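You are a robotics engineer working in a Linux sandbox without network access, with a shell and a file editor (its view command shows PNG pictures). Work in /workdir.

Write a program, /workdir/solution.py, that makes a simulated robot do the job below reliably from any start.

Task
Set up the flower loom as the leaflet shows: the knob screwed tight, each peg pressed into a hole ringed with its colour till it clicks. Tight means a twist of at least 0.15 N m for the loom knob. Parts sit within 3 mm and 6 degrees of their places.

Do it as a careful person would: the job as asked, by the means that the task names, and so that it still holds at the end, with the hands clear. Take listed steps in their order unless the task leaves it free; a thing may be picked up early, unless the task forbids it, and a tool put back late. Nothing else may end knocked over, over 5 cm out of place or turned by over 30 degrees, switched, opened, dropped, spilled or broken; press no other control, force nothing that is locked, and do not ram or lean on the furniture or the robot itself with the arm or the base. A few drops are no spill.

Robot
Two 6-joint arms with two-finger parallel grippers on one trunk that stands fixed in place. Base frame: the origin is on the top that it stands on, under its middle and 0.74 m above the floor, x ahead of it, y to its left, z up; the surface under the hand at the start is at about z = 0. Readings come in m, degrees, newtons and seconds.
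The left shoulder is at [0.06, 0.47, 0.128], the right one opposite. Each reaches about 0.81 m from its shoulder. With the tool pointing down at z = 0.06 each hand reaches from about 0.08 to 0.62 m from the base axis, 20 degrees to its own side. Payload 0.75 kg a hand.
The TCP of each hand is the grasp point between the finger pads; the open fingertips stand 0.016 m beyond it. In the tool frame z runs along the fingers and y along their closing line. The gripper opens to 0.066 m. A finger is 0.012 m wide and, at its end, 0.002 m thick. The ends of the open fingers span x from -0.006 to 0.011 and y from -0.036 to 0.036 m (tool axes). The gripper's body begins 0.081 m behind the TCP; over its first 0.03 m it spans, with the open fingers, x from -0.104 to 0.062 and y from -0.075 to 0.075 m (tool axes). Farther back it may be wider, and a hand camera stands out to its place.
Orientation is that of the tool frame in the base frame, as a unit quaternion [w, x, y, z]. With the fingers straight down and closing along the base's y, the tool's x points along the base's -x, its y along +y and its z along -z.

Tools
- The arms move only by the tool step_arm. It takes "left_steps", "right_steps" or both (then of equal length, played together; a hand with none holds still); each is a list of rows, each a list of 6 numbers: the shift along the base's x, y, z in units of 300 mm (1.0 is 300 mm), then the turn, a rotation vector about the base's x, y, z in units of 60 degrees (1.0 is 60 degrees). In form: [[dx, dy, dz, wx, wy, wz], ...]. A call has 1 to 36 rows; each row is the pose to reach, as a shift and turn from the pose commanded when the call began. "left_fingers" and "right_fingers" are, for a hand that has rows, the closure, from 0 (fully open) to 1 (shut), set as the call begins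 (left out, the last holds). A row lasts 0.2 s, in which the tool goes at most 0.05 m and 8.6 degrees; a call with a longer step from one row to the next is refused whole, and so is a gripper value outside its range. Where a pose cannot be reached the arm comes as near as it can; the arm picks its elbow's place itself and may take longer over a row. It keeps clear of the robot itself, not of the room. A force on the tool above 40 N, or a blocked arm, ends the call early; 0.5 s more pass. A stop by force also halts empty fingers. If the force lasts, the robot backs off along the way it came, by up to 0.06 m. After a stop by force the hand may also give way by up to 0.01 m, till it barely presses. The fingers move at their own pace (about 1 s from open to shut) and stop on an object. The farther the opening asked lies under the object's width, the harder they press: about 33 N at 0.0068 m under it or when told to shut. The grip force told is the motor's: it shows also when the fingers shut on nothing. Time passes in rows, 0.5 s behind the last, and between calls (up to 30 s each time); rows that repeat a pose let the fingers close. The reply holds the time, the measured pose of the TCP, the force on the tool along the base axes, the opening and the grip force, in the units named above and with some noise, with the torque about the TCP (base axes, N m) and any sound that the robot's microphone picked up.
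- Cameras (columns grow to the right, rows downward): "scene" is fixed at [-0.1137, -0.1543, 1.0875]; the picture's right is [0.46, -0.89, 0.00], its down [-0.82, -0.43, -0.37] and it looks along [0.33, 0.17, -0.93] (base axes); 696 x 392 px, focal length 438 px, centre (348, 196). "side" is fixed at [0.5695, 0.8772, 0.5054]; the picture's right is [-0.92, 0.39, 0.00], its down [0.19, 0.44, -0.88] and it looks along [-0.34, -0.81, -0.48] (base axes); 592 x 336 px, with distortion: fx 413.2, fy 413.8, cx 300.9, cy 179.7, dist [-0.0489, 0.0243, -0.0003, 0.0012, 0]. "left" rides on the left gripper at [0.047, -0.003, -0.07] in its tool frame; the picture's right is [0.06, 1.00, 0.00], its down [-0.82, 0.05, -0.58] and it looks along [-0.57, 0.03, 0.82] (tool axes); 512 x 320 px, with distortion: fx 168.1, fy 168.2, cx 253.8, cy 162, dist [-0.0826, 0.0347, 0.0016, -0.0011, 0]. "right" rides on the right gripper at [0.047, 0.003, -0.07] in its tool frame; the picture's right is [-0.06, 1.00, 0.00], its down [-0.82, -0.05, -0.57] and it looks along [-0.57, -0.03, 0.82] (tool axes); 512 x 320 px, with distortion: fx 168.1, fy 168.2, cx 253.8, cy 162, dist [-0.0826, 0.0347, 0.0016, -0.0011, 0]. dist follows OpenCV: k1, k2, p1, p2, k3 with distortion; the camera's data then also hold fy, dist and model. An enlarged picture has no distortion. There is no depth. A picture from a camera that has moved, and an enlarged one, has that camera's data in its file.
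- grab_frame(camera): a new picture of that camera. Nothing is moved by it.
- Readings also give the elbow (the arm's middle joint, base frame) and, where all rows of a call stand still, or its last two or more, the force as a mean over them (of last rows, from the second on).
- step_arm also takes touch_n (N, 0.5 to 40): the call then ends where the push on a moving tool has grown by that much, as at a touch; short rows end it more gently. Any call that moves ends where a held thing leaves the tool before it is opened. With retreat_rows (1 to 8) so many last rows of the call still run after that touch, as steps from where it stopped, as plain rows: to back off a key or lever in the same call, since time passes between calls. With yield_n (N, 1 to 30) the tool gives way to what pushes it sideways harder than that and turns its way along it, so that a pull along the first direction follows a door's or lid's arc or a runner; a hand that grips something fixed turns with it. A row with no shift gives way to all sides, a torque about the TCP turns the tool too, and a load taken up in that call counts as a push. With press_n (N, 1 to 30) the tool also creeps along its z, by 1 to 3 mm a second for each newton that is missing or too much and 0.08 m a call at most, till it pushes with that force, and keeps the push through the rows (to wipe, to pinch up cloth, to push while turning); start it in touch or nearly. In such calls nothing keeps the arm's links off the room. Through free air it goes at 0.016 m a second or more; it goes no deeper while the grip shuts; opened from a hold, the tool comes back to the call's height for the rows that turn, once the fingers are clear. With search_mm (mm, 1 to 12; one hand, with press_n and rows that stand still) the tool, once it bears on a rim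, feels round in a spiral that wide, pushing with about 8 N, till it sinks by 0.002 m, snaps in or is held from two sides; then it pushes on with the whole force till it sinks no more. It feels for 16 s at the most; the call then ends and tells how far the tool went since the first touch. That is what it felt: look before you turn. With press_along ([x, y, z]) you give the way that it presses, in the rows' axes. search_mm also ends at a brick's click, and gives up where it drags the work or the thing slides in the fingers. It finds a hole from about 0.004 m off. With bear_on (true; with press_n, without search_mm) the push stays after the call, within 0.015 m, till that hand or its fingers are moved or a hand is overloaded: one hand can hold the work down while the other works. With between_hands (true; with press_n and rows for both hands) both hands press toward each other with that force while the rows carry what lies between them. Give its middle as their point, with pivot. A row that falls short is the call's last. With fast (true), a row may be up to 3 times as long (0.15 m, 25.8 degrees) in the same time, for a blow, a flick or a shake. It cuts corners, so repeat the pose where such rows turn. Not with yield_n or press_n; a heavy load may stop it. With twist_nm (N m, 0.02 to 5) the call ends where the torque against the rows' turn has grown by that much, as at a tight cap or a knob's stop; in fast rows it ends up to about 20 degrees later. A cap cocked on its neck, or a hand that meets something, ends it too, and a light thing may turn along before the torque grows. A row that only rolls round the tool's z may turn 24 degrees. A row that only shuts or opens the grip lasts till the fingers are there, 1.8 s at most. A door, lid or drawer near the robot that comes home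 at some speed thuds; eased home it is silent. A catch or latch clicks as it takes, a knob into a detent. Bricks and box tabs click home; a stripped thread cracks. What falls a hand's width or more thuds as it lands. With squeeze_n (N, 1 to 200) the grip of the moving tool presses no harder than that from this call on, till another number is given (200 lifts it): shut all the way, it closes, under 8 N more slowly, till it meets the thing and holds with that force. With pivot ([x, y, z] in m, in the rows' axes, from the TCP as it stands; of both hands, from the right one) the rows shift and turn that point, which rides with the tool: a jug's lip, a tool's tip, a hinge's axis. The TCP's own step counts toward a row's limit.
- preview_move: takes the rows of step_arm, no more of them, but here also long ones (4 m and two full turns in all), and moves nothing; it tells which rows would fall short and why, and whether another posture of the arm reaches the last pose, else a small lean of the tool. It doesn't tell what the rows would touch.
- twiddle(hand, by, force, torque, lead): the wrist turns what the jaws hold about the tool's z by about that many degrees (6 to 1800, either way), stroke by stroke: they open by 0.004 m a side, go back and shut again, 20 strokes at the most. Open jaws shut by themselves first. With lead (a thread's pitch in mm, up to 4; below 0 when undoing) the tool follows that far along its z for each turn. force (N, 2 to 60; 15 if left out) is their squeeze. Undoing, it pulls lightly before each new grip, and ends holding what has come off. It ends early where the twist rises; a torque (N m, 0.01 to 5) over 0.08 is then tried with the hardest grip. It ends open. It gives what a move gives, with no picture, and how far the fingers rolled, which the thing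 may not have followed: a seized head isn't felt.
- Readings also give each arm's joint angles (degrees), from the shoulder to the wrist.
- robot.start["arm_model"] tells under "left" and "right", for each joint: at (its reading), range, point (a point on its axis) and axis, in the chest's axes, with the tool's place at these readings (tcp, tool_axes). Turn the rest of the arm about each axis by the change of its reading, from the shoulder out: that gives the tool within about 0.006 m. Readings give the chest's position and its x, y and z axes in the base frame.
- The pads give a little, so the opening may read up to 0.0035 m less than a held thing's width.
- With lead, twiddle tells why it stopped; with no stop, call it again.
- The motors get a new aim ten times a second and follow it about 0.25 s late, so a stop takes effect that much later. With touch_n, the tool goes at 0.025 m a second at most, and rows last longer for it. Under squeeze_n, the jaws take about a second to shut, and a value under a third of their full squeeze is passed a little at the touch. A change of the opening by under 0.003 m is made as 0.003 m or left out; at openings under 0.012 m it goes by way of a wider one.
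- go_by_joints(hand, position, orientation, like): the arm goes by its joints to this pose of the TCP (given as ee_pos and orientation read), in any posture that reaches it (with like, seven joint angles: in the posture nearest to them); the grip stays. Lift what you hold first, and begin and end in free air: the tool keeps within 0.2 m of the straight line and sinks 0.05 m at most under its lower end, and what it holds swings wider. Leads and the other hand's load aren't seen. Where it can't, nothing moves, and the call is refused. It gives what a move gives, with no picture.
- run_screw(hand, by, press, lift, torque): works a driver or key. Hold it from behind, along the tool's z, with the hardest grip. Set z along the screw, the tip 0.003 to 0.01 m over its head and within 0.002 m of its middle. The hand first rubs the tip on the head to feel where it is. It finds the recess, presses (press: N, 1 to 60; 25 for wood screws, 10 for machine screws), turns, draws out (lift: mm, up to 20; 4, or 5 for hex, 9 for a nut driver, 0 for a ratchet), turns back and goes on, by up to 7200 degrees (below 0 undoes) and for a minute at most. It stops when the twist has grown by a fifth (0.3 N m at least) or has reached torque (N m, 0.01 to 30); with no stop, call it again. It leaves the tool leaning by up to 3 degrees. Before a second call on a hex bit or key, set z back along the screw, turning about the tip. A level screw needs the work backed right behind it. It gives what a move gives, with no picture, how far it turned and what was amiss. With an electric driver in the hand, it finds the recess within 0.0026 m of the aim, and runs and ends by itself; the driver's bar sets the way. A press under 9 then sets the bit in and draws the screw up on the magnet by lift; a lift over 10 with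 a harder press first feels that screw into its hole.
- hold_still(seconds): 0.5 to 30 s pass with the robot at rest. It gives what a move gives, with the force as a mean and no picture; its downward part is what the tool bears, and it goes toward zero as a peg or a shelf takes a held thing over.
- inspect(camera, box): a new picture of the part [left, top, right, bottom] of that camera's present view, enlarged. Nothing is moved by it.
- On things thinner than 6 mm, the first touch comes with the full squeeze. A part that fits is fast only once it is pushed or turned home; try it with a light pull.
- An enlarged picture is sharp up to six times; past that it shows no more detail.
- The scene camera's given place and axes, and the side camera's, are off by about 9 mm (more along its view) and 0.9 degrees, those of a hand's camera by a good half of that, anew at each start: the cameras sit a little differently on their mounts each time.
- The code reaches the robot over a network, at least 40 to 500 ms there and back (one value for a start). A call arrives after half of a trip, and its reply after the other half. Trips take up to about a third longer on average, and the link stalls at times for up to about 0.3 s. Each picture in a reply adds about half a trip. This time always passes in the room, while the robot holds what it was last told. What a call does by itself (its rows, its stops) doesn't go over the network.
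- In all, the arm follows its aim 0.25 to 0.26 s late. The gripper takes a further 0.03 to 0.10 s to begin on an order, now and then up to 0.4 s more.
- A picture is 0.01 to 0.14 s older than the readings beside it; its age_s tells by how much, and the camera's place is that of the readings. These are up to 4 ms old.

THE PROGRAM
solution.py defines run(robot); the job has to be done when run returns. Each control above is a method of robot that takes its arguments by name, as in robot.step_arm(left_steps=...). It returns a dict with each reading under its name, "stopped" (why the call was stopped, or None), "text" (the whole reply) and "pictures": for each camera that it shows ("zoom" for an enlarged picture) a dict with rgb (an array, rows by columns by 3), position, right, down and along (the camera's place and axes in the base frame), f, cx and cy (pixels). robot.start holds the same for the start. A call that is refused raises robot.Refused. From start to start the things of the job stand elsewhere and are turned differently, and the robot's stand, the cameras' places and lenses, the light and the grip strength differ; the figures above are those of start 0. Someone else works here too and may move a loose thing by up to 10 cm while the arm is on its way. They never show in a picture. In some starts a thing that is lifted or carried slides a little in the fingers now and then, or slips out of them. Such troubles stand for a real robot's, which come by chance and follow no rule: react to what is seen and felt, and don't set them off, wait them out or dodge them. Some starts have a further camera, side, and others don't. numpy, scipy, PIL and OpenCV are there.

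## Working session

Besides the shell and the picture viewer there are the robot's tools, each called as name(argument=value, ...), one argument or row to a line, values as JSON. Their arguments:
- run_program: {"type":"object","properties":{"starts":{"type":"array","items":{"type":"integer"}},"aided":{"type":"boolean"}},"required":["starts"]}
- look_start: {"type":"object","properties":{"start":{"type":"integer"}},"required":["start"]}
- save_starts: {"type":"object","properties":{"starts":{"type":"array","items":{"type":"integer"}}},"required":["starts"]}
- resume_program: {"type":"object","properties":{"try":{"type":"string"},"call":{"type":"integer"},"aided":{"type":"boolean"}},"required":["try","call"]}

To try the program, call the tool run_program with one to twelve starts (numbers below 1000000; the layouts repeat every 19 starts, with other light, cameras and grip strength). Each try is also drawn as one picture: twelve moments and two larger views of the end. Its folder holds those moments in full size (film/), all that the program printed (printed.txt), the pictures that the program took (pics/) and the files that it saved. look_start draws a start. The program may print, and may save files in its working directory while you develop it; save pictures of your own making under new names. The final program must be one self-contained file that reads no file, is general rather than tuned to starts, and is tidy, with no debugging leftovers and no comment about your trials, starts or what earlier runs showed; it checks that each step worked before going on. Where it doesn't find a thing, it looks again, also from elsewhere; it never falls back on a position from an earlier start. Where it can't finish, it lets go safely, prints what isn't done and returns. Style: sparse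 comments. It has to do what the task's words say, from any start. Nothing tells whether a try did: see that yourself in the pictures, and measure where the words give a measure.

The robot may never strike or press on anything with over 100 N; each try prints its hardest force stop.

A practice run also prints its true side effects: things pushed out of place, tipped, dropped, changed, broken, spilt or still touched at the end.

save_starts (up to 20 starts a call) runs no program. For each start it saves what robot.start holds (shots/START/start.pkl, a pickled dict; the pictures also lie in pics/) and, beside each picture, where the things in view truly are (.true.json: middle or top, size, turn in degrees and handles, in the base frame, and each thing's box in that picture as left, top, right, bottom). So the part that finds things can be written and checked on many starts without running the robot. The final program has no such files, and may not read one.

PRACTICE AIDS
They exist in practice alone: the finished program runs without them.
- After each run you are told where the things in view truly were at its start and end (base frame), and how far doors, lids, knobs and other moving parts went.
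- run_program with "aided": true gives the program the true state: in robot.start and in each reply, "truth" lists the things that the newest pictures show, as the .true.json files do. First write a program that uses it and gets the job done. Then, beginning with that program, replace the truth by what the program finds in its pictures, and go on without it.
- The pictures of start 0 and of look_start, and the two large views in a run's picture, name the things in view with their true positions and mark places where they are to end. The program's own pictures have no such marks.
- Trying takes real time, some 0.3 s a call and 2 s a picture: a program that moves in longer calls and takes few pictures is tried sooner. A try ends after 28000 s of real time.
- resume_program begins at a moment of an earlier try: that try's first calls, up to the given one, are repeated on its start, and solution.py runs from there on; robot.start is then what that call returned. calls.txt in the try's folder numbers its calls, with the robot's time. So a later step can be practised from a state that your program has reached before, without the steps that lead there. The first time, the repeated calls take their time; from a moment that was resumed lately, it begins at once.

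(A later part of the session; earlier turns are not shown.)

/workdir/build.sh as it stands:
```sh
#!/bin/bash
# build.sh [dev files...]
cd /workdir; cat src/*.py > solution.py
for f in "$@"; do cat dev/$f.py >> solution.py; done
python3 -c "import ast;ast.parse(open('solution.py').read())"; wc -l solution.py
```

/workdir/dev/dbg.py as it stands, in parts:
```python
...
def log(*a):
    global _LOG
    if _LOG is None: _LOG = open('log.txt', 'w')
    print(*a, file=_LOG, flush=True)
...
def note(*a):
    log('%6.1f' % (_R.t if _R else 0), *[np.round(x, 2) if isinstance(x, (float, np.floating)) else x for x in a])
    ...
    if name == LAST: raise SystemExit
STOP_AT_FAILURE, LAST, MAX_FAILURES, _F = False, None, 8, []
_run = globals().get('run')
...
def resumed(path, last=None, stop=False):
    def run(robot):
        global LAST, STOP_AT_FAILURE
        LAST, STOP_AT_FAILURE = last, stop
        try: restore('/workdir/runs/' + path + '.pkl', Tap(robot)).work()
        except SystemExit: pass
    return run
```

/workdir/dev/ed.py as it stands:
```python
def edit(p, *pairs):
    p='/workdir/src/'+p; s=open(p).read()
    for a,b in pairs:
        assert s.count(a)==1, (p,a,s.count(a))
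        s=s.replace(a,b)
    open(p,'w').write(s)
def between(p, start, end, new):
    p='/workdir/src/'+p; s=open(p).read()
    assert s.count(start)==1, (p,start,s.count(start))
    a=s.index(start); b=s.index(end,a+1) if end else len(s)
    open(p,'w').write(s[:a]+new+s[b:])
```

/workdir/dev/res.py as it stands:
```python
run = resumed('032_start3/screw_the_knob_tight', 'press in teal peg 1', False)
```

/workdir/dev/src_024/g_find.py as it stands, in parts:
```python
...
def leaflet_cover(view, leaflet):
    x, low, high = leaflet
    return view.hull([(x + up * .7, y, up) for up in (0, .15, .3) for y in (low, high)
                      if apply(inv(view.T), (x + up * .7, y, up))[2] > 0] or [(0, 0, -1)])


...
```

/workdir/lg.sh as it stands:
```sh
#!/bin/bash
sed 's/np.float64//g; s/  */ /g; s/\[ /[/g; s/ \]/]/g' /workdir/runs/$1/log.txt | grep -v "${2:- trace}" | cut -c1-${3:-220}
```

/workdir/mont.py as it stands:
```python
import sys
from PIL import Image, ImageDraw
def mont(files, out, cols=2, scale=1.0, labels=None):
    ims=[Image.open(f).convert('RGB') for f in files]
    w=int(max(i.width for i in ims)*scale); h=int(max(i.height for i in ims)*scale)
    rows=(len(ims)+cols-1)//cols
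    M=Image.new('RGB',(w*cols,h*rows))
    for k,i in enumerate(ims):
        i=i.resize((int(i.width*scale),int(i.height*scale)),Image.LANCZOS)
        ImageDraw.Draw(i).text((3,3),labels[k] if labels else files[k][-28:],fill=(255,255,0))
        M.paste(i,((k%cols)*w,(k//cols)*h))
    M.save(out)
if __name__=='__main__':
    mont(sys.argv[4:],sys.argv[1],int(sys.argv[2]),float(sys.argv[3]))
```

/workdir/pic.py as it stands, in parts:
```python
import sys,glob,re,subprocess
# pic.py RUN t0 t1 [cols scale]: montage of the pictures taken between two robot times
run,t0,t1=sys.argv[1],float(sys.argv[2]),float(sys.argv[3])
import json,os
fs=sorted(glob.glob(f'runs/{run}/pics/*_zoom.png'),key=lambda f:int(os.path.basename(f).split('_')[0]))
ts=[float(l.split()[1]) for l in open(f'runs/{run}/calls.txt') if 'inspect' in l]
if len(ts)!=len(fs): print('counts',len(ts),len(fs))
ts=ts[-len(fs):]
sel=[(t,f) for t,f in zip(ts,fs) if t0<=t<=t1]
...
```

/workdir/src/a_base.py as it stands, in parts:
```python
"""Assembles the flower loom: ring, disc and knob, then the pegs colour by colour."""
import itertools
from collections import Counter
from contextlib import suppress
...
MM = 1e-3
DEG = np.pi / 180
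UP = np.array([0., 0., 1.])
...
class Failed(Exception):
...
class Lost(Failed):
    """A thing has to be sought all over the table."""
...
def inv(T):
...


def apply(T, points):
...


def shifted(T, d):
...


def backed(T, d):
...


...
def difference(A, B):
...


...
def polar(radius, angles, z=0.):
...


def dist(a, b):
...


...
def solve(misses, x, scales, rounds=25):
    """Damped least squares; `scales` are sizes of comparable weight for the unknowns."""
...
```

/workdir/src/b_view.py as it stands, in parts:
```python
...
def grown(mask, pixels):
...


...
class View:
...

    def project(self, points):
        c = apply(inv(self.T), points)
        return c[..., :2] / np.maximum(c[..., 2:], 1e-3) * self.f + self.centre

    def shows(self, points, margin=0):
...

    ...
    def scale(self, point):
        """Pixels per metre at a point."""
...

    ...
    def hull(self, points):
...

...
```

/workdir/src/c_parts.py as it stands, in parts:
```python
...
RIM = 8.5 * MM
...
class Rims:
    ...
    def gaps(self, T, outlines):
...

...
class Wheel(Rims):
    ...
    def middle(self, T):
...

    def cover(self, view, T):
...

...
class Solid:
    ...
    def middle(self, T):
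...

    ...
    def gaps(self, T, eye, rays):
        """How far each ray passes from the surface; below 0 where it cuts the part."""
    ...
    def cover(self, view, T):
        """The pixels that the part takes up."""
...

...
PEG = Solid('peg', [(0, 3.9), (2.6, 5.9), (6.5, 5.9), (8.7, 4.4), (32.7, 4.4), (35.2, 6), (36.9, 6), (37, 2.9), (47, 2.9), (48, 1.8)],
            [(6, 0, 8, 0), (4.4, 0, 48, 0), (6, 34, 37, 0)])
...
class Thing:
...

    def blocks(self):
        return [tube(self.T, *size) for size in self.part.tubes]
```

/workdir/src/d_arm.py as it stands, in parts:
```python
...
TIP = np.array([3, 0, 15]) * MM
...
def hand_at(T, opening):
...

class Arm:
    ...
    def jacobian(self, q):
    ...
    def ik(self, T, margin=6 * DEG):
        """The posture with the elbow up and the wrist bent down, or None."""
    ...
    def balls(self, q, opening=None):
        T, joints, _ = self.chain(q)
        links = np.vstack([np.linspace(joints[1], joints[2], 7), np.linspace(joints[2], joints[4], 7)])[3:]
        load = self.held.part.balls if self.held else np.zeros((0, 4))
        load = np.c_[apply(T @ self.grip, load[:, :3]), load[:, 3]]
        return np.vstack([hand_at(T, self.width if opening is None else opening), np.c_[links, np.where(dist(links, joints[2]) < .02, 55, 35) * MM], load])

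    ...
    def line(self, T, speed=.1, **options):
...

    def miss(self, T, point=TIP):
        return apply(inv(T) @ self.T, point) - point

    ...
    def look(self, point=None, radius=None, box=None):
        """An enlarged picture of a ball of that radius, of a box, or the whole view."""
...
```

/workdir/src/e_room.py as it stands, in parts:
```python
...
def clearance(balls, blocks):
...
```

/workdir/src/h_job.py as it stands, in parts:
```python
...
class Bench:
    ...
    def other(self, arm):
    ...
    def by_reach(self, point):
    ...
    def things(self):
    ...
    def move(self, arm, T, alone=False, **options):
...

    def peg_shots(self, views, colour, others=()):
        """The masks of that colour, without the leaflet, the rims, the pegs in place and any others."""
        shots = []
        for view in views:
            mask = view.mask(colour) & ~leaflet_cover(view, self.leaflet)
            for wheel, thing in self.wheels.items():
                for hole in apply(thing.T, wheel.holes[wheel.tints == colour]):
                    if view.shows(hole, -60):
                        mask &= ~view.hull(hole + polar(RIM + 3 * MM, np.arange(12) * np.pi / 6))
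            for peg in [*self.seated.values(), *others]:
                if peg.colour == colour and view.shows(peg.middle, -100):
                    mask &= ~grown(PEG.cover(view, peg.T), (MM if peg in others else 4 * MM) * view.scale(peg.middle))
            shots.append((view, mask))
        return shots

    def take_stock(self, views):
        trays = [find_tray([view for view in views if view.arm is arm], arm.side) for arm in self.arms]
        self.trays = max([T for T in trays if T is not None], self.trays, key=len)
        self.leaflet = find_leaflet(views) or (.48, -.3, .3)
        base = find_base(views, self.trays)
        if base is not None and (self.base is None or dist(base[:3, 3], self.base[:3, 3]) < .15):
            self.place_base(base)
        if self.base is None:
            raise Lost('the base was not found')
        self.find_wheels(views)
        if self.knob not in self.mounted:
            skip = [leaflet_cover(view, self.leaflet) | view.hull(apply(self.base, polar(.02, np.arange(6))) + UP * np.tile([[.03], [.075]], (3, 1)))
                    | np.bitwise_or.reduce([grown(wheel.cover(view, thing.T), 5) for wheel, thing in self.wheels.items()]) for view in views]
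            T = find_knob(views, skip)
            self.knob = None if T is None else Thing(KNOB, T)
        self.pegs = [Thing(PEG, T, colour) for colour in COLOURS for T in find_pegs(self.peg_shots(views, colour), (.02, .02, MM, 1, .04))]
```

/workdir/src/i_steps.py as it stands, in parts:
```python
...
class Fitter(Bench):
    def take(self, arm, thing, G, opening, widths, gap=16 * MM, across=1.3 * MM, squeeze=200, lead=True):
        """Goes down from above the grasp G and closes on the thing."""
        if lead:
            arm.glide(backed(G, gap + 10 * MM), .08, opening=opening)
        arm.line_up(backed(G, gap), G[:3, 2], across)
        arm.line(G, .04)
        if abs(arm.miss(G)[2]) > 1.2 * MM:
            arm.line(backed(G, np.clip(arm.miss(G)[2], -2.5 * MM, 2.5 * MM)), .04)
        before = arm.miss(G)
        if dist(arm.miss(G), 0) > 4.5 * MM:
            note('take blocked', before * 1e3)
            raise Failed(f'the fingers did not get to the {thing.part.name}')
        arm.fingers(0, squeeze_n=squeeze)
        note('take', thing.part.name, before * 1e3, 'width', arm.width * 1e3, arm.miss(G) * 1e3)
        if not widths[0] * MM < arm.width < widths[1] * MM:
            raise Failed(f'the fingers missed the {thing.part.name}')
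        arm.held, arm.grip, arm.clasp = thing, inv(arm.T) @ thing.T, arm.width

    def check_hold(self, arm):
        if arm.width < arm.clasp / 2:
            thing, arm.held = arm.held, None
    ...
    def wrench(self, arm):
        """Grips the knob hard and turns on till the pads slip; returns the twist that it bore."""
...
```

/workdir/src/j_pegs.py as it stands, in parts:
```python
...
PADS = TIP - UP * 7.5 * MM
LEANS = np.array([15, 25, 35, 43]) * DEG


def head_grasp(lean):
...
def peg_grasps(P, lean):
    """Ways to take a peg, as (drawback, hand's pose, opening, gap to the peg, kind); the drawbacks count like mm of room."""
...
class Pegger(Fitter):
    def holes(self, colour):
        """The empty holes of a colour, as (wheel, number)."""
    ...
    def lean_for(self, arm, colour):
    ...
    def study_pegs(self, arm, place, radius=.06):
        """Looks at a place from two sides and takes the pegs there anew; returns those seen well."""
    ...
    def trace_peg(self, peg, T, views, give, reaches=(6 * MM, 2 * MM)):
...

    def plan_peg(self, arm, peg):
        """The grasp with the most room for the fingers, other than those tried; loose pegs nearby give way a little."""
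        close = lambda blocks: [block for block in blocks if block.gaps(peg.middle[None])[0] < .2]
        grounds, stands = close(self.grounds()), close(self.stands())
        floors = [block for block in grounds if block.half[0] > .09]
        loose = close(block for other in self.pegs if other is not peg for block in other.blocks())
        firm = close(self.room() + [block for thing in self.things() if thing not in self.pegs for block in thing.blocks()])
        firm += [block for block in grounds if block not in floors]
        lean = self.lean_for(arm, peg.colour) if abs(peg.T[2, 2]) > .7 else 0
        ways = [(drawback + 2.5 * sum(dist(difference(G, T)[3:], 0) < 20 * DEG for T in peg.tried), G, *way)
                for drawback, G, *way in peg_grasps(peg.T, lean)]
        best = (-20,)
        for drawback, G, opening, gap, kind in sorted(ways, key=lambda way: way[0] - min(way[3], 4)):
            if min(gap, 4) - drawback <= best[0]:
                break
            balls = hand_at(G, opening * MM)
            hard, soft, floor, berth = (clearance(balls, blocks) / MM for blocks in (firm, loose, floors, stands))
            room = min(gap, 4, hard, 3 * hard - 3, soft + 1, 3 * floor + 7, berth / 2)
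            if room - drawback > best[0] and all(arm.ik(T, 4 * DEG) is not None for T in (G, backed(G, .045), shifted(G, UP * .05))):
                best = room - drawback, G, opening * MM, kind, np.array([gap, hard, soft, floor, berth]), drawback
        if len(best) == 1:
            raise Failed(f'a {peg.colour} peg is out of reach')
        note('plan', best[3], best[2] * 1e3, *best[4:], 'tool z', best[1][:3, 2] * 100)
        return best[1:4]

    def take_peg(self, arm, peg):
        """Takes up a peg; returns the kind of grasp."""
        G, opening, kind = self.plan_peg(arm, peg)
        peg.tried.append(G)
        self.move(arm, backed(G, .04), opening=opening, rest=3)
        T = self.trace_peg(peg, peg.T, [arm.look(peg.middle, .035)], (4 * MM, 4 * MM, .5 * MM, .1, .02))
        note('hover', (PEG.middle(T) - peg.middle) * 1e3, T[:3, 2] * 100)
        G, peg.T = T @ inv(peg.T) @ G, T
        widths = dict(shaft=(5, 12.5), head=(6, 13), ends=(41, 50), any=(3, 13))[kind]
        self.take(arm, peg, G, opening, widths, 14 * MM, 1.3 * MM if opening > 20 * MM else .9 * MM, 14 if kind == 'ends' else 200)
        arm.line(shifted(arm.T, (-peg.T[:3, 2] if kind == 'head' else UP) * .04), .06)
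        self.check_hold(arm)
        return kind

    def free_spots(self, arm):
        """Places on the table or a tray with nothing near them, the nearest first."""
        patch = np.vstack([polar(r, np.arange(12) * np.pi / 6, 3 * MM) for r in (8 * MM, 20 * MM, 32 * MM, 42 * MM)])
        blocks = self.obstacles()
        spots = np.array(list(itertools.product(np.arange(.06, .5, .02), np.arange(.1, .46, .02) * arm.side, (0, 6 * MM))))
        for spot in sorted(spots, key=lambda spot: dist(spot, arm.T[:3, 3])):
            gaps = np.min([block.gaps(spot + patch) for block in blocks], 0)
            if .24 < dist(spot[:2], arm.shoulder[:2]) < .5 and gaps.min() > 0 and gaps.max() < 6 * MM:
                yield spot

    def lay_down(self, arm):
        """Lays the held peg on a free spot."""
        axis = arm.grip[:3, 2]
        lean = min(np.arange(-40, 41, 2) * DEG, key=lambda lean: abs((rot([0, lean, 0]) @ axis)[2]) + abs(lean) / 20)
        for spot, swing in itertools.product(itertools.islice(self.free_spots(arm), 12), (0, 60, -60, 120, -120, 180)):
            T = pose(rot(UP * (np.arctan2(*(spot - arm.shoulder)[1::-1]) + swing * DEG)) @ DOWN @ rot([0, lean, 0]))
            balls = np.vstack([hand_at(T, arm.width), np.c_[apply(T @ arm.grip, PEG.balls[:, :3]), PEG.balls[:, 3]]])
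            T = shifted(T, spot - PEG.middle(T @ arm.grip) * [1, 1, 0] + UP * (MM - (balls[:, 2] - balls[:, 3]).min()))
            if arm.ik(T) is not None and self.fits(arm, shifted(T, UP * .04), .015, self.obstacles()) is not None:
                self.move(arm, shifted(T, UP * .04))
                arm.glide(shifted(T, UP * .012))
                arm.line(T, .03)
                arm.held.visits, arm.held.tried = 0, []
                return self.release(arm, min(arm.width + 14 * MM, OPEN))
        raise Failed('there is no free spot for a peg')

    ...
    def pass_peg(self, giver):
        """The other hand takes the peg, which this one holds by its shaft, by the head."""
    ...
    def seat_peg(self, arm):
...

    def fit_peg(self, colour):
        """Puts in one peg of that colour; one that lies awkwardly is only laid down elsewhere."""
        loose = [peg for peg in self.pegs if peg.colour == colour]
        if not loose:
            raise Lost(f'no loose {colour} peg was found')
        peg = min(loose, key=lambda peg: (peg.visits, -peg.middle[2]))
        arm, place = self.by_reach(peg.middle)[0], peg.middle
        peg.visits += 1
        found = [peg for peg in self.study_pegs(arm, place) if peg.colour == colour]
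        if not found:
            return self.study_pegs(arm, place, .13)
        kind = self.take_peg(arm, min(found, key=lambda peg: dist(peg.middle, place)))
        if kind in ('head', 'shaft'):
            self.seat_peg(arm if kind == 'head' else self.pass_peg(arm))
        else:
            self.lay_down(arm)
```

View /workdir/v/a.png

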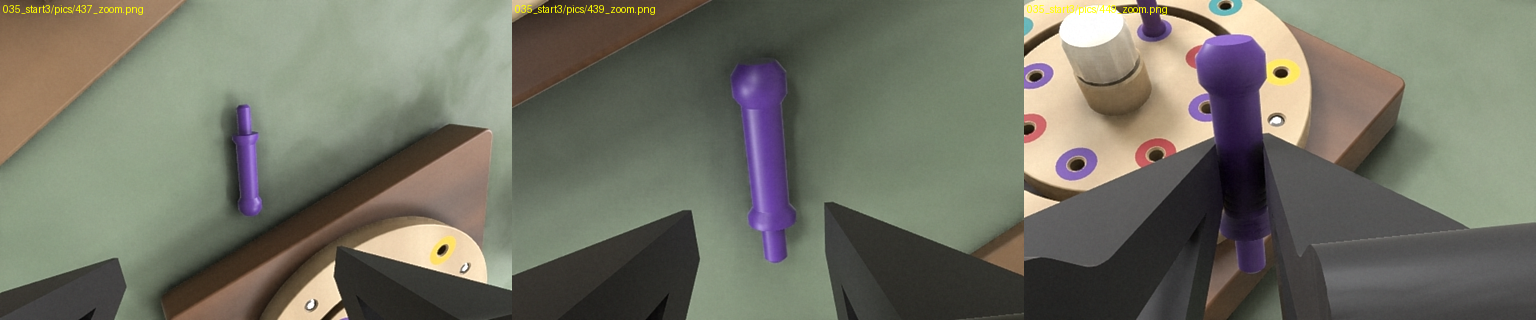

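View /workdir/v/b.png

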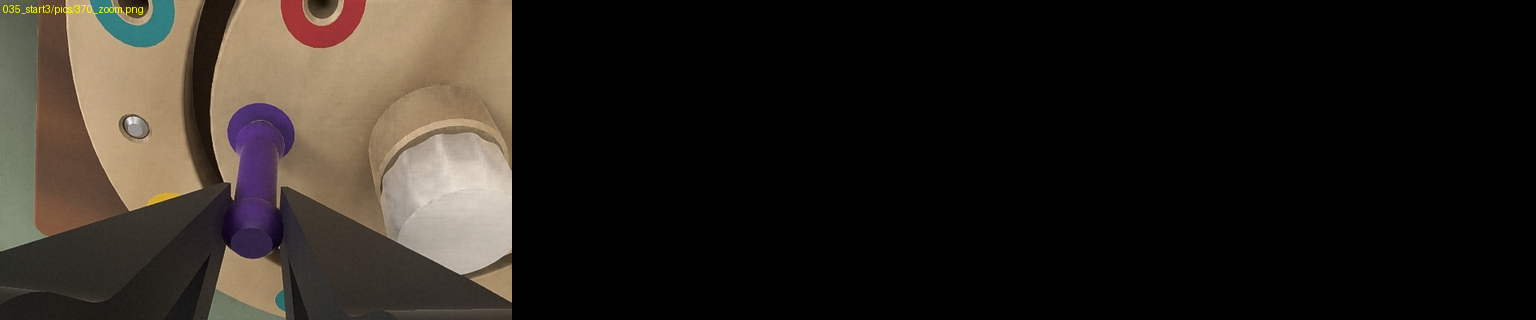

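```bash
cd /workdir/dev && python3 - <<'E'
from ed import *
edit('a_base.py',("import itertools\n","import copy\nimport itertools\n"))
edit('b_view.py',("""    def project(self, points):""","""    def without(self, mask):
        view = copy.copy(self)
        view.hidden = self.hidden | mask
        return view

    def project(self, points):"""))
between('h_job.py','    def peg_shots(','    def take_stock(','''    def peg_shots(self, views, colour, others=()):
        """The views and their masks of that colour, without the leaflet, the rims, the pegs in place and any others."""
        shots = []
        for view in views:
            mask, alike = view.mask(colour), leaflet_cover(view, self.leaflet)
            for wheel, thing in self.wheels.items():
                for hole in apply(thing.T, wheel.holes[wheel.tints == colour]):
                    if view.shows(hole, -60):
                        alike |= view.hull(hole + polar(RIM + 3 * MM, np.arange(12) * np.pi / 6))
            for peg in [*self.seated.values(), *others]:
                if peg.colour == colour and view.shows(peg.middle, -100):
                    alike |= grown(PEG.cover(view, peg.T), (MM if peg in others else 4 * MM) * view.scale(peg.middle))
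            shots.append((view.without(alike & grown(mask, 3)), mask & ~alike))
        return shots

''')
edit('i_steps.py',("""            arm.line(backed(G, np.clip(arm.miss(G)[2], -2.5 * MM, 2.5 * MM)), .04)
""","""            arm.line(backed(G, np.clip(arm.miss(G)[2], -2.5 * MM, 2.5 * MM)), .04)
        if arm.miss(G)[2] < -1.5 * MM:
            arm.line(backed(G, -arm.miss(G)[2]), .04)
"""),
("""        arm.held, arm.grip, arm.clasp = thing, inv(arm.T) @ thing.T, arm.width
""","""        arm.held, arm.grip, arm.clasp = thing, inv(arm.T) @ thing.T, arm.width
        if thing.part is PEG:
            arm.grip[1, 3] -= PEG.middle(arm.grip)[1]
"""))
E
cd .. && sed -i 's/MAX_FAILURES, _F = False, None, 8, \[\]/MAX_FAILURES, _F = False, None, 5, []/' dev/dbg.py; grep -h "saved purple1" runs/035_start3/log.txt; echo "run = resumed('035_start3/purple1', 'press in red peg 4', True)" > dev/res.py; ./build.sh dbg x_home res; sed -n '268,274p' runs/035_start3/calls.txt | cut -c1-100
```

```text
 616.7 saved purple1 call 26
2210 solution.py
268 610.7 s step_arm
269 612.2 s step_arm
270 614.7 s step_arm
271 616.7 s step_arm
272 619.3 s step_arm
273 619.7 s inspect
274 623.2 s step_arm
```

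```bash
cd /workdir && cat > res.sh <<'E'
#!/bin/bash
# res.sh RUN/STATE [last step] [stop at failure] [extra dev files]
cd /workdir; echo "run = resumed('$1', '${2:-none}', ${3:-False})" > dev/res.py; ./build.sh dbg ${@:4} res
t=$(grep -h "saved $(basename $1) " runs/$(dirname $1)/log.txt | tail -1 | awk '{print $1}')
awk -v t=$t '$2<=t+0.06{n=$1} END{print "call", n, "t", t}' runs/$(dirname $1)/calls.txt
E
./res.sh 035_start3/purple1 "press in red peg 4" True x_home
```

```text
2210 solution.py
call 271 t 616.7
```

resume_program(
  try="035_start3",
  call=271,
)

```text
start 3: the program ran to its end; ended at 974 s after 166 calls; force stops 1, the hardest at 59 N; side effects: flower loom peg outer4 is still touched; picture: runs/036_start3/film.png
truly, at the start (base frame, m): loom base middle [0.213, -0.037, 0.035], turned -7.0 degrees; loom ring middle [0.456, 0.326, 0.013], turned 128.0 degrees; loom disc middle [0.411, -0.275, 0.021], turned 177.0 degrees; loom knob middle [0.296, -0.227, 0.014], turned 179.0 degrees; loom peg middle [0.045, -0.162, 0.006], turned -32.0 degrees; loom peg middle [0.269, 0.213, 0.012], turned -6.0 degrees; loom peg middle [0.079, 0.187, 0.006], turned 91.0 degrees; loom peg middle [0.396, -0.447, 0.01], turned -14.0 degrees; loom peg middle [0.246, 0.376, 0.012], turned -86.0 degrees; loom peg middle [0.415, -0.407, 0.012], turned 154.0 degrees; loom peg middle [0.264, -0.469, 0.006], turned -122.0 degrees; loom peg middle [0.164, 0.377, 0.006], turned -107.0 degrees; loom peg middle [0.124, 0.202, 0.006], turned 121.0 degrees; loom peg middle [0.465, -0.41, 0.01], turned -59.0 degrees; loom peg middle [0.242, 0.215, 0.032], turned -91.0 degrees; loom peg middle [0.069, -0.239, 0.006], turned -149.0 degrees
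truly, at the end (base frame, m): loom base middle [0.213, -0.038, 0.035], turned -8.0 degrees; loom ring middle [0.213, -0.038, 0.035], turned 82.0 degrees; loom disc middle [0.214, -0.038, 0.043], turned -98.0 degrees; loom knob middle [0.213, -0.038, 0.068], turned 172.0 degrees; loom peg middle [0.045, -0.162, 0.006], turned -32.0 degrees; loom peg middle [0.268, 0.214, 0.012], turned -6.0 degrees; loom peg middle [0.079, 0.187, 0.006], turned 91.0 degrees; loom peg middle [0.396, -0.447, 0.01], turned -14.0 degrees; loom peg middle [0.246, 0.377, 0.012], turned -86.0 degrees; loom peg middle [0.415, -0.407, 0.012], turned 154.0 degrees; loom peg middle [0.264, -0.469, 0.006], turned -122.0 degrees; loom peg middle [0.164, 0.377, 0.006], turned -107.0 degrees; loom peg middle [0.225, -0.08, 0.055], turned 54.0 degrees; loom peg middle [0.465, -0.411, 0.01], turned -61.0 degrees; loom peg middle [0.203, 0.004, 0.055], turned 17.0 degrees; loom peg middle [0.069, -0.239, 0.006], turned -149.0 degrees
Could not press in red peg 1 this time: the left arm was stopped: stopped in row 4 (left hand): the force on the tool passed its limit at 59 N (the readings are from after the stop); the commanded pose is now the measured one.
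```

```bash
cd /workdir; ./lg.sh 036_start3 | grep -v "follow\|hover\|saved\|trace\|taker\|take peg\|in hand" | cut -c1-150 | tail -150
```

```text
 0.0 STEP press in purple peg 2
 623.1 pegs purple [262.1 -372.9 12.2] [-14.4 -99. 1.1] before 1
 623.1 plan ends 60.0 [6. 4.6 39.9 1.1 40.] 4.0 tool z [-0.2 -1.1 -100.]
 652.4 STEP press in purple peg 2
 658.8 pegs purple [300.7 -380.9 12.4] [23.1 -97.3 2.2] before 1
 658.8 plan shaft 24.0 [7.6 25.6 40. 0.6 40.] 0.0 tool z [0.5 -2.2 -100.]
 717.9 press 1 [-0.9 -0.5 1.1] [0.1 -0.7 3.8] 10.6 
 720.6 press 2 [-0.3 -0.8 1.] [-0.6 -1.8 6.7] 10.6 
 720.6 seated disc 2 True False
 720.6 stands [-1.4 -0.7 5.5] [2.2 1.2 -100.]
 727.5 STEP make purple peg 2 click
 738.3 check disc 2 [100.]
 751.1 press 5 [1.2 -0.7 0.2] [1.1 0.7 11.4] 0.0 heard: snap
 753.2 STEP press in purple peg 3
 761.5 pegs purple [82.8 -307. 6.] [-61. -79.3 -0.7] before 1
 761.5 plan shaft 24.0 [7.6 40. 30.6 0.1 23.6] 0.6 tool z [-15.4 -20. -96.8]
 835.9 feel [0.2 -0.1 7.9] [0. -2.1 5.8] 
 838.6 press 2 [0.4 0.1 -0.4] [1.7 -6.6 7.8] 10.6 
 838.6 at 4.5
 841.6 press 4 [0.3 0.1 1.5] [0.4 -2.2 10.6] 10.6 
 841.6 at 3.04
 844.5 press 7 [-0.1 1.1 -1.4] [3.6 -8.4 14.3] 10.6 heard: snap
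 844.5 seated disc 6 True True
 850.1 STEP press in purple peg 4
 857.3 pegs purple [131.2 203.1 5.4] [-50.8 86.1 -0.6] teal [86. 188.2 5.6] [-0.8 100. 0.4] before 2
 857.3 plan shaft 24.0 [7.6 36.1 17.8 0.8 40.] 0.0 tool z [0.3 -0.5 -100.]
 928.1 press 1 [-0.4 0.3 0.1] [0.7 2.1 6.8] 10.6 
 930.8 press 2 [-0.4 0.3 1.6] [-1.6 -1. 8.1] 10.6 
 930.8 seated disc 4 True False
 930.8 stands [0.1 0. 3.1] [-0.2 0.1 -100.]
 936.7 STEP make purple peg 4 click
 938.4 check disc 4 [100.]
 948.2 press 5 [-0.7 -0.5 -0.6] [3. 5.4 13.8] 0.0 heard: snap
 950.3 STEP press in red peg 1
 958.7 pegs red [230.8 346.5 12.4] [25.5 96.7 2.3] teal [254.9 377.8 11.3] [99.8 6. 0.3] before 2
 958.7 plan ends 58.0 [2. 1.2 -3.6 1.4 40.] 3.5 tool z [0.6 2.2 -100.]
 973.6 STOPPED step_arm stopped in row 4 (left hand): the force on the tool passed its limit at 59 N (the readings are from after the stop); the comma
 973.6 FAILED Stopped('the left arm was stopped: stopped in row 4 (left hand): the force on the tool passed its limit at 59 N (the readings are from a
```

```bash
cd /workdir && ./lg.sh 036_start3 | tail -7 | cut -c1-200; tail -14 runs/036_start3/calls.txt; python3 pic.py 036_start3 950 975 3 1; tail -5 runs/036_start3/printed.txt | cut -c1-300; ls runs/036_start3/film
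```

```text
 950.3 saved make_purple4_click call 157
 950.3 STEP press in red peg 1
 958.7 pegs red [230.8 346.5 12.4] [25.5 96.7 2.3] teal [254.9 377.8 11.3] [99.8 6. 0.3] before 2
 958.7 plan ends 58.0 [2. 1.2 -3.6 1.4 40.] 3.5 tool z [0.6 2.2 -100.]
 967.4 hover [0.4 -0.2 -0.6] [25.2 96.7 2.2]
 973.6 STOPPED step_arm stopped in row 4 (left hand): the force on the tool passed its limit at 59 N (the readings are from after the stop); the commanded pose is now the measured one
 973.6 FAILED Stopped('the left arm was stopped: stopped in row 4 (left hand): the force on the tool passed its limit at 59 N (the readings are from after the stop); the commanded pose is now the meas
424 941.4 s step_arm
425 943.3 s step_arm
426 945.3 s step_arm
427 948.2 s step_arm
428 950.3 s step_arm
429 954.1 s step_arm
430 954.5 s inspect
431 958.7 s step_arm
432 959.1 s inspect
433 967.4 s step_arm
434 967.8 s inspect
435 970.0 s step_arm
436 971.9 s step_arm
437 973.6 s step_arm
counts 125 37
[(954.5, '483'), (959.1, '485'), (967.8, '487')]
Could not press in red peg 1 this time: the left arm was stopped: stopped in row 4 (left hand): the force on the tool passed its limit at 59 N (the readings are from after the stop); the commanded pose is now the measured one.
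00_557s.png
01_592s.png
02_623s.png
03_659s.png
04_693s.png
05_732s.png
06_772s.png
07_812s.png
08_857s.png
09_903s.png
10_954s.png
11_974s.png
```

View /workdir/v/a.png

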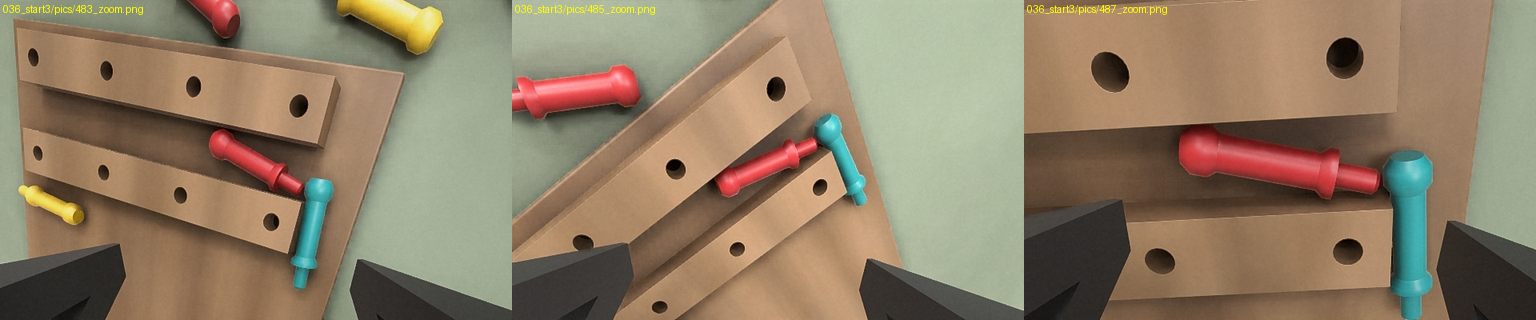

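```bash
cd /workdir/dev && python3 - <<'E'
from ed import *
edit('d_arm.py',("""    def miss(self, T, point=TIP):""","""    def creep(self, T):
        \"\"\"A line along the tool's z that may meet something: the stiffer the arm is here, the slower.\"\"\"
        J = self.jacobian(self.q)[1][:3]
        stiffness = T[:3, 2] @ np.linalg.solve(J / self.STIFFNESS @ J.T, T[:3, 2])
        self.line(T, np.clip(50 / stiffness, .005, .025), touch_n=22)

    def miss(self, T, point=TIP):"""))
edit('i_steps.py',("""        arm.line(G, .04)
        if abs(""","""        arm.creep(G)
        if abs("""))
between('j_pegs.py','    def plan_peg(','    def free_spots(','''    def plan_peg(self, arm, peg):
        """The grasp with the most room for the fingers, other than those tried; loose pegs nearby give way a little."""
        close = lambda blocks: [block for block in blocks if block.gaps(peg.middle[None])[0] < .2]
        grounds, stands = close(self.grounds()), close(self.stands())
        floors = [block for block in grounds if block.half[0] > .09]
        loose = close(block for other in self.pegs if other is not peg for block in other.blocks())
        firm = close(self.room() + [block for thing in self.things() if thing not in self.pegs for block in thing.blocks()])
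        firm += [block for block in grounds if block not in floors]
        lean = self.lean_for(arm, peg.colour) if abs(peg.T[2, 2]) > .7 else 0
        ways = [(drawback + 2.5 * sum(dist(difference(G, T)[3:], 0) < 20 * DEG for T in peg.tried), G, *way)
                for drawback, G, *way in peg_grasps(peg.T, lean)]
        best = Grasp(-20, -20, peg, None, 0, '')
        for drawback, G, opening, gap, kind in sorted(ways, key=lambda way: way[0] - min(way[3], 4)):
            if min(gap, 4) - drawback <= best.worth:
                break
            balls = hand_at(G, opening * MM)
            hard, soft, floor, berth = (clearance(balls, blocks) / MM for blocks in (firm, loose, floors, stands))
            room = min(gap, 4, hard, 3 * hard - 3, soft + 1, 3 * floor + 7, berth / 2)
            if room - drawback > best.worth and all(arm.ik(T, 4 * DEG) is not None for T in (G, backed(G, .045), shifted(G, UP * .05))):
                best = Grasp(room - drawback, room, peg, G, opening * MM, kind)
                debug = np.array([gap, hard, soft, floor, berth])
        note('plan', peg.colour, best.kind, best.opening * 1e3, best.worth, *([debug, 'tool z', best.T[:3, 2] * 100] if best.kind else []))
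        return best

    def take_peg(self, arm, grasp):
        peg, opening, kind = grasp.peg, grasp.opening, grasp.kind
        if not kind:
            raise Failed(f'a {peg.colour} peg is out of reach')
        peg.tried.append(grasp.T)
        self.move(arm, backed(grasp.T, .04), opening=opening, rest=3)
        T = self.trace_peg(peg, peg.T, [arm.look(peg.middle, .035)], (4 * MM, 4 * MM, .5 * MM, .1, .02))
        note('hover', (PEG.middle(T) - peg.middle) * 1e3, T[:3, 2] * 100)
        G, peg.T = T @ inv(peg.T) @ grasp.T, T
        widths = dict(shaft=(5, 12.5), head=(6, 13), ends=(41, 50), any=(3, 13))[kind]
        self.take(arm, peg, G, opening, widths, 14 * MM, 1.3 * MM if opening > 20 * MM else .9 * MM, 14 if kind == 'ends' else 200)
        arm.line(shifted(arm.T, (-peg.T[:3, 2] if kind == 'head' else UP) * .04), .06)
        self.check_hold(arm)

''')
edit('j_pegs.py',("""LEANS = np.array([15, 25, 35, 43]) * DEG
""","""LEANS = np.array([15, 25, 35, 43]) * DEG
Grasp = namedtuple('Grasp', 'worth room peg T opening kind')
"""),
("""        lean = self.lean_for(arm, peg.colour) if abs(peg.T[2, 2]) > .7 else 0
""","""        lean = self.lean_for(arm, peg.colour) if abs(peg.T[2, 2]) > .7 and self.holes(peg.colour) else 0
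"""))
edit('a_base.py',("import Counter","import Counter, namedtuple"))
between('j_pegs.py','    def fit_peg(',None,'''    def fit_peg(self, colour):
        """Puts in one peg of that colour; one that lies awkwardly, or in its way, is only laid down elsewhere."""
        loose = [peg for peg in self.pegs if peg.colour == colour]
        if not loose:
            raise Lost(f'no loose {colour} peg was found')
        peg = min(loose, key=lambda peg: (peg.visits, -peg.middle[2]))
        arm, place = self.by_reach(peg.middle)[0], peg.middle
        peg.visits += 1
        found = [peg for peg in self.study_pegs(arm, place) if peg.colour == colour]
        if not found:
            return self.study_pegs(arm, place, .13)
        peg = min(found, key=lambda peg: dist(peg.middle, place))
        grasp = self.plan_peg(arm, peg)
        if grasp.room < .5:
            beside = [other for other in self.pegs if other is not peg and between(peg.balls(), other.balls()) < 12 * MM]
            grasp = max([grasp] + [self.plan_peg(arm, other) for other in beside], key=lambda grasp: grasp.room)
        self.take_peg(arm, grasp)
        if grasp.peg.colour == colour and grasp.kind in ('head', 'shaft'):
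            self.seat_peg(arm if grasp.kind == 'head' else self.pass_peg(arm))
        else:
            self.lay_down(arm)
''')
edit('c_parts.py',("""    def blocks(self):""","""    def balls(self, T=None):
        return np.c_[apply(self.T if T is None else T, self.part.balls[:, :3]), self.part.balls[:, 3]]

    def blocks(self):"""))
edit('d_arm.py',("""        load = self.held.part.balls if self.held else np.zeros((0, 4))
        load = np.c_[apply(T @ self.grip, load[:, :3]), load[:, 3]]
""","""        load = self.held.balls(T @ self.grip) if self.held else np.zeros((0, 4))
"""))
edit('j_pegs.py',("np.c_[apply(T @ arm.grip, PEG.balls[:, :3]), PEG.balls[:, 3]]","arm.held.balls(T @ arm.grip)"))
E
cd .. && ./res.sh 036_start3/make_purple4_click "none" False
```

```text
2211 solution.py
call 428 t 950.3
```

```bash
cd /workdir && ./res.sh 036_start3/make_purple4_click "press in red peg 1" True
```

```text
2211 solution.py
call 428 t 950.3
```

resume_program(
  try="036_start3",
  call=428,
)

```text
start 3: the program ran to its end; ended at 1084 s after 58 calls; force stops 0; side effects: none; picture: runs/037_start3/film.png
truly, at the start (base frame, m): loom base middle [0.213, -0.037, 0.035], turned -7.0 degrees; loom ring middle [0.456, 0.326, 0.013], turned 128.0 degrees; loom disc middle [0.411, -0.275, 0.021], turned 177.0 degrees; loom knob middle [0.296, -0.227, 0.014], turned 179.0 degrees; loom peg middle [0.045, -0.162, 0.006], turned -32.0 degrees; loom peg middle [0.269, 0.213, 0.012], turned -6.0 degrees; loom peg middle [0.079, 0.187, 0.006], turned 91.0 degrees; loom peg middle [0.396, -0.447, 0.01], turned -14.0 degrees; loom peg middle [0.246, 0.376, 0.012], turned -86.0 degrees; loom peg middle [0.415, -0.407, 0.012], turned 154.0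 degrees; loom peg middle [0.264, -0.469, 0.006], turned -122.0 degrees; loom peg middle [0.164, 0.377, 0.006], turned -107.0 degrees; loom peg middle [0.124, 0.202, 0.006], turned 121.0 degrees; loom peg middle [0.465, -0.41, 0.01], turned -59.0 degrees; loom peg middle [0.242, 0.215, 0.032], turned -91.0 degrees; loom peg middle [0.069, -0.239, 0.006], turned -149.0 degrees
truly, at the end (base frame, m): loom base middle [0.213, -0.038, 0.035], turned -8.0 degrees; loom ring middle [0.213, -0.038, 0.035], turned 82.0 degrees; loom disc middle [0.214, -0.038, 0.043], turned -98.0 degrees; loom knob middle [0.213, -0.038, 0.068], turned 172.0 degrees; loom peg middle [0.045, -0.162, 0.006], turned -32.0 degrees; loom peg middle [0.268, 0.214, 0.012], turned -6.0 degrees; loom peg middle [0.079, 0.187, 0.006], turned 91.0 degrees; loom peg middle [0.396, -0.447, 0.01], turned -14.0 degrees; loom peg middle [0.31, 0.34, 0.012], turned 168.0 degrees; loom peg middle [0.415, -0.407, 0.012], turned 154.0 degrees; loom peg middle [0.264, -0.469, 0.006], turned -122.0 degrees; loom peg middle [0.164, 0.377, 0.006], turned -107.0 degrees; loom peg middle [0.224, -0.08, 0.055], turned 65.0 degrees; loom peg middle [0.465, -0.411, 0.01], turned -61.0 degrees; loom peg middle [0.203, 0.004, 0.055], turned 17.0 degrees; loom peg middle [0.069, -0.239, 0.006], turned -149.0 degrees
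```

```bash
cd /workdir; ./lg.sh 037_start3 | grep -v "follow\|hover\|saved\|trace\|taker\|in hand" | cut -c1-150 | tail -50
```

```text
 0.0 STEP press in red peg 1
 958.8 pegs red [231. 346.3 11.8] [25.8 96.6 1.] teal [255.1 377.7 11.3] [99.8 6.1 0.1] before 2
 958.8 plan red ends 58.0 -5.96 [2. 1.1 -3.5 1.1 40.] tool z [0.2 0.9 -100.]
 958.8 plan teal ends 60.0 0.0 [6. 4.4 11.1 0.9 24.4] tool z [0.1 0. -100.]
 981.3 take peg [-0.3 -0.6 -0.5] width 46.2 [-0.1 -0.1 -0.4]
 998.8 STEP press in red peg 1
1005.8 pegs red [169.7 299.8 6.2] [-45.1 -89.3 -1.8] before 1
1005.8 plan red shaft 18.0 4.0 [4.6 4.9 38.9 1.6 18.6] tool z [0.8 1.6 -100.]
1026.5 take peg [0.1 0.3 -0.3] width 7.6 [-0.1 0.1 -0.2]
1049.3 take peg [-1.2 0.6 -0.3] width 10.4 [-2.2 -0.3 0.2]
1065.2 feel [0.9 0.8 8.] [1.1 0.9 8.3] 
1068.0 press 2 [-0.2 -0.3 -0.5] [-0.1 3.4 6.4] 10.4 
1068.0 at 4.55
1070.7 press 4 [-0.4 -0.3 0.6] [-0.6 -1.3 7.9] 10.4 
1070.7 at 2.12
1073.5 press 7 [-0.3 -0.4 -1.2] [1.2 4.9 11.6] 10.4 
1073.5 at -1.15
1076.2 press 10 [-0.3 -0.7 -1.4] [-0.7 0.2 12.4] 10.4 
1076.2 at -1.38
1078.9 press 13 [-0.5 -1.3 -2.] [1.8 4.4 14.1] 10.4 heard: snap
1078.9 seated disc 3 True True
```

```bash
cd /workdir && sed -i 's/MAX_FAILURES, _F = False, None, 5, \[\]/MAX_FAILURES, _F = False, None, 8, []/' dev/dbg.py && ./build.sh dbg && cat > sm.sh <<'E'
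#!/bin/bash
# sm.sh RUNPREFIX : short summary of each try
for d in /workdir/runs/$1*; do r=$(basename $d); l=$d/log.txt
echo "== $r: pegs clicked in grip $(grep -c 'seated.*True True' $l), unclicked $(grep -c 'seated.*True False' $l), misses $(grep -c 'seated.*False False' $l), lay-downs $(grep -c 'saved .*[0-9]_[0-9]* call' $l); $(grep END $l)"
grep -h "FAILED\|STOPPED\|wrench.*\(2[2-9]\|3[0-9]\)\.\|Error" $l | sed 's/np.float64//g; s/  */ /g' | cut -c1-170; tail -1 $d/printed.txt | cut -c1-200
done
E
chmod +x sm.sh
```

```text
2210 solution.py
```

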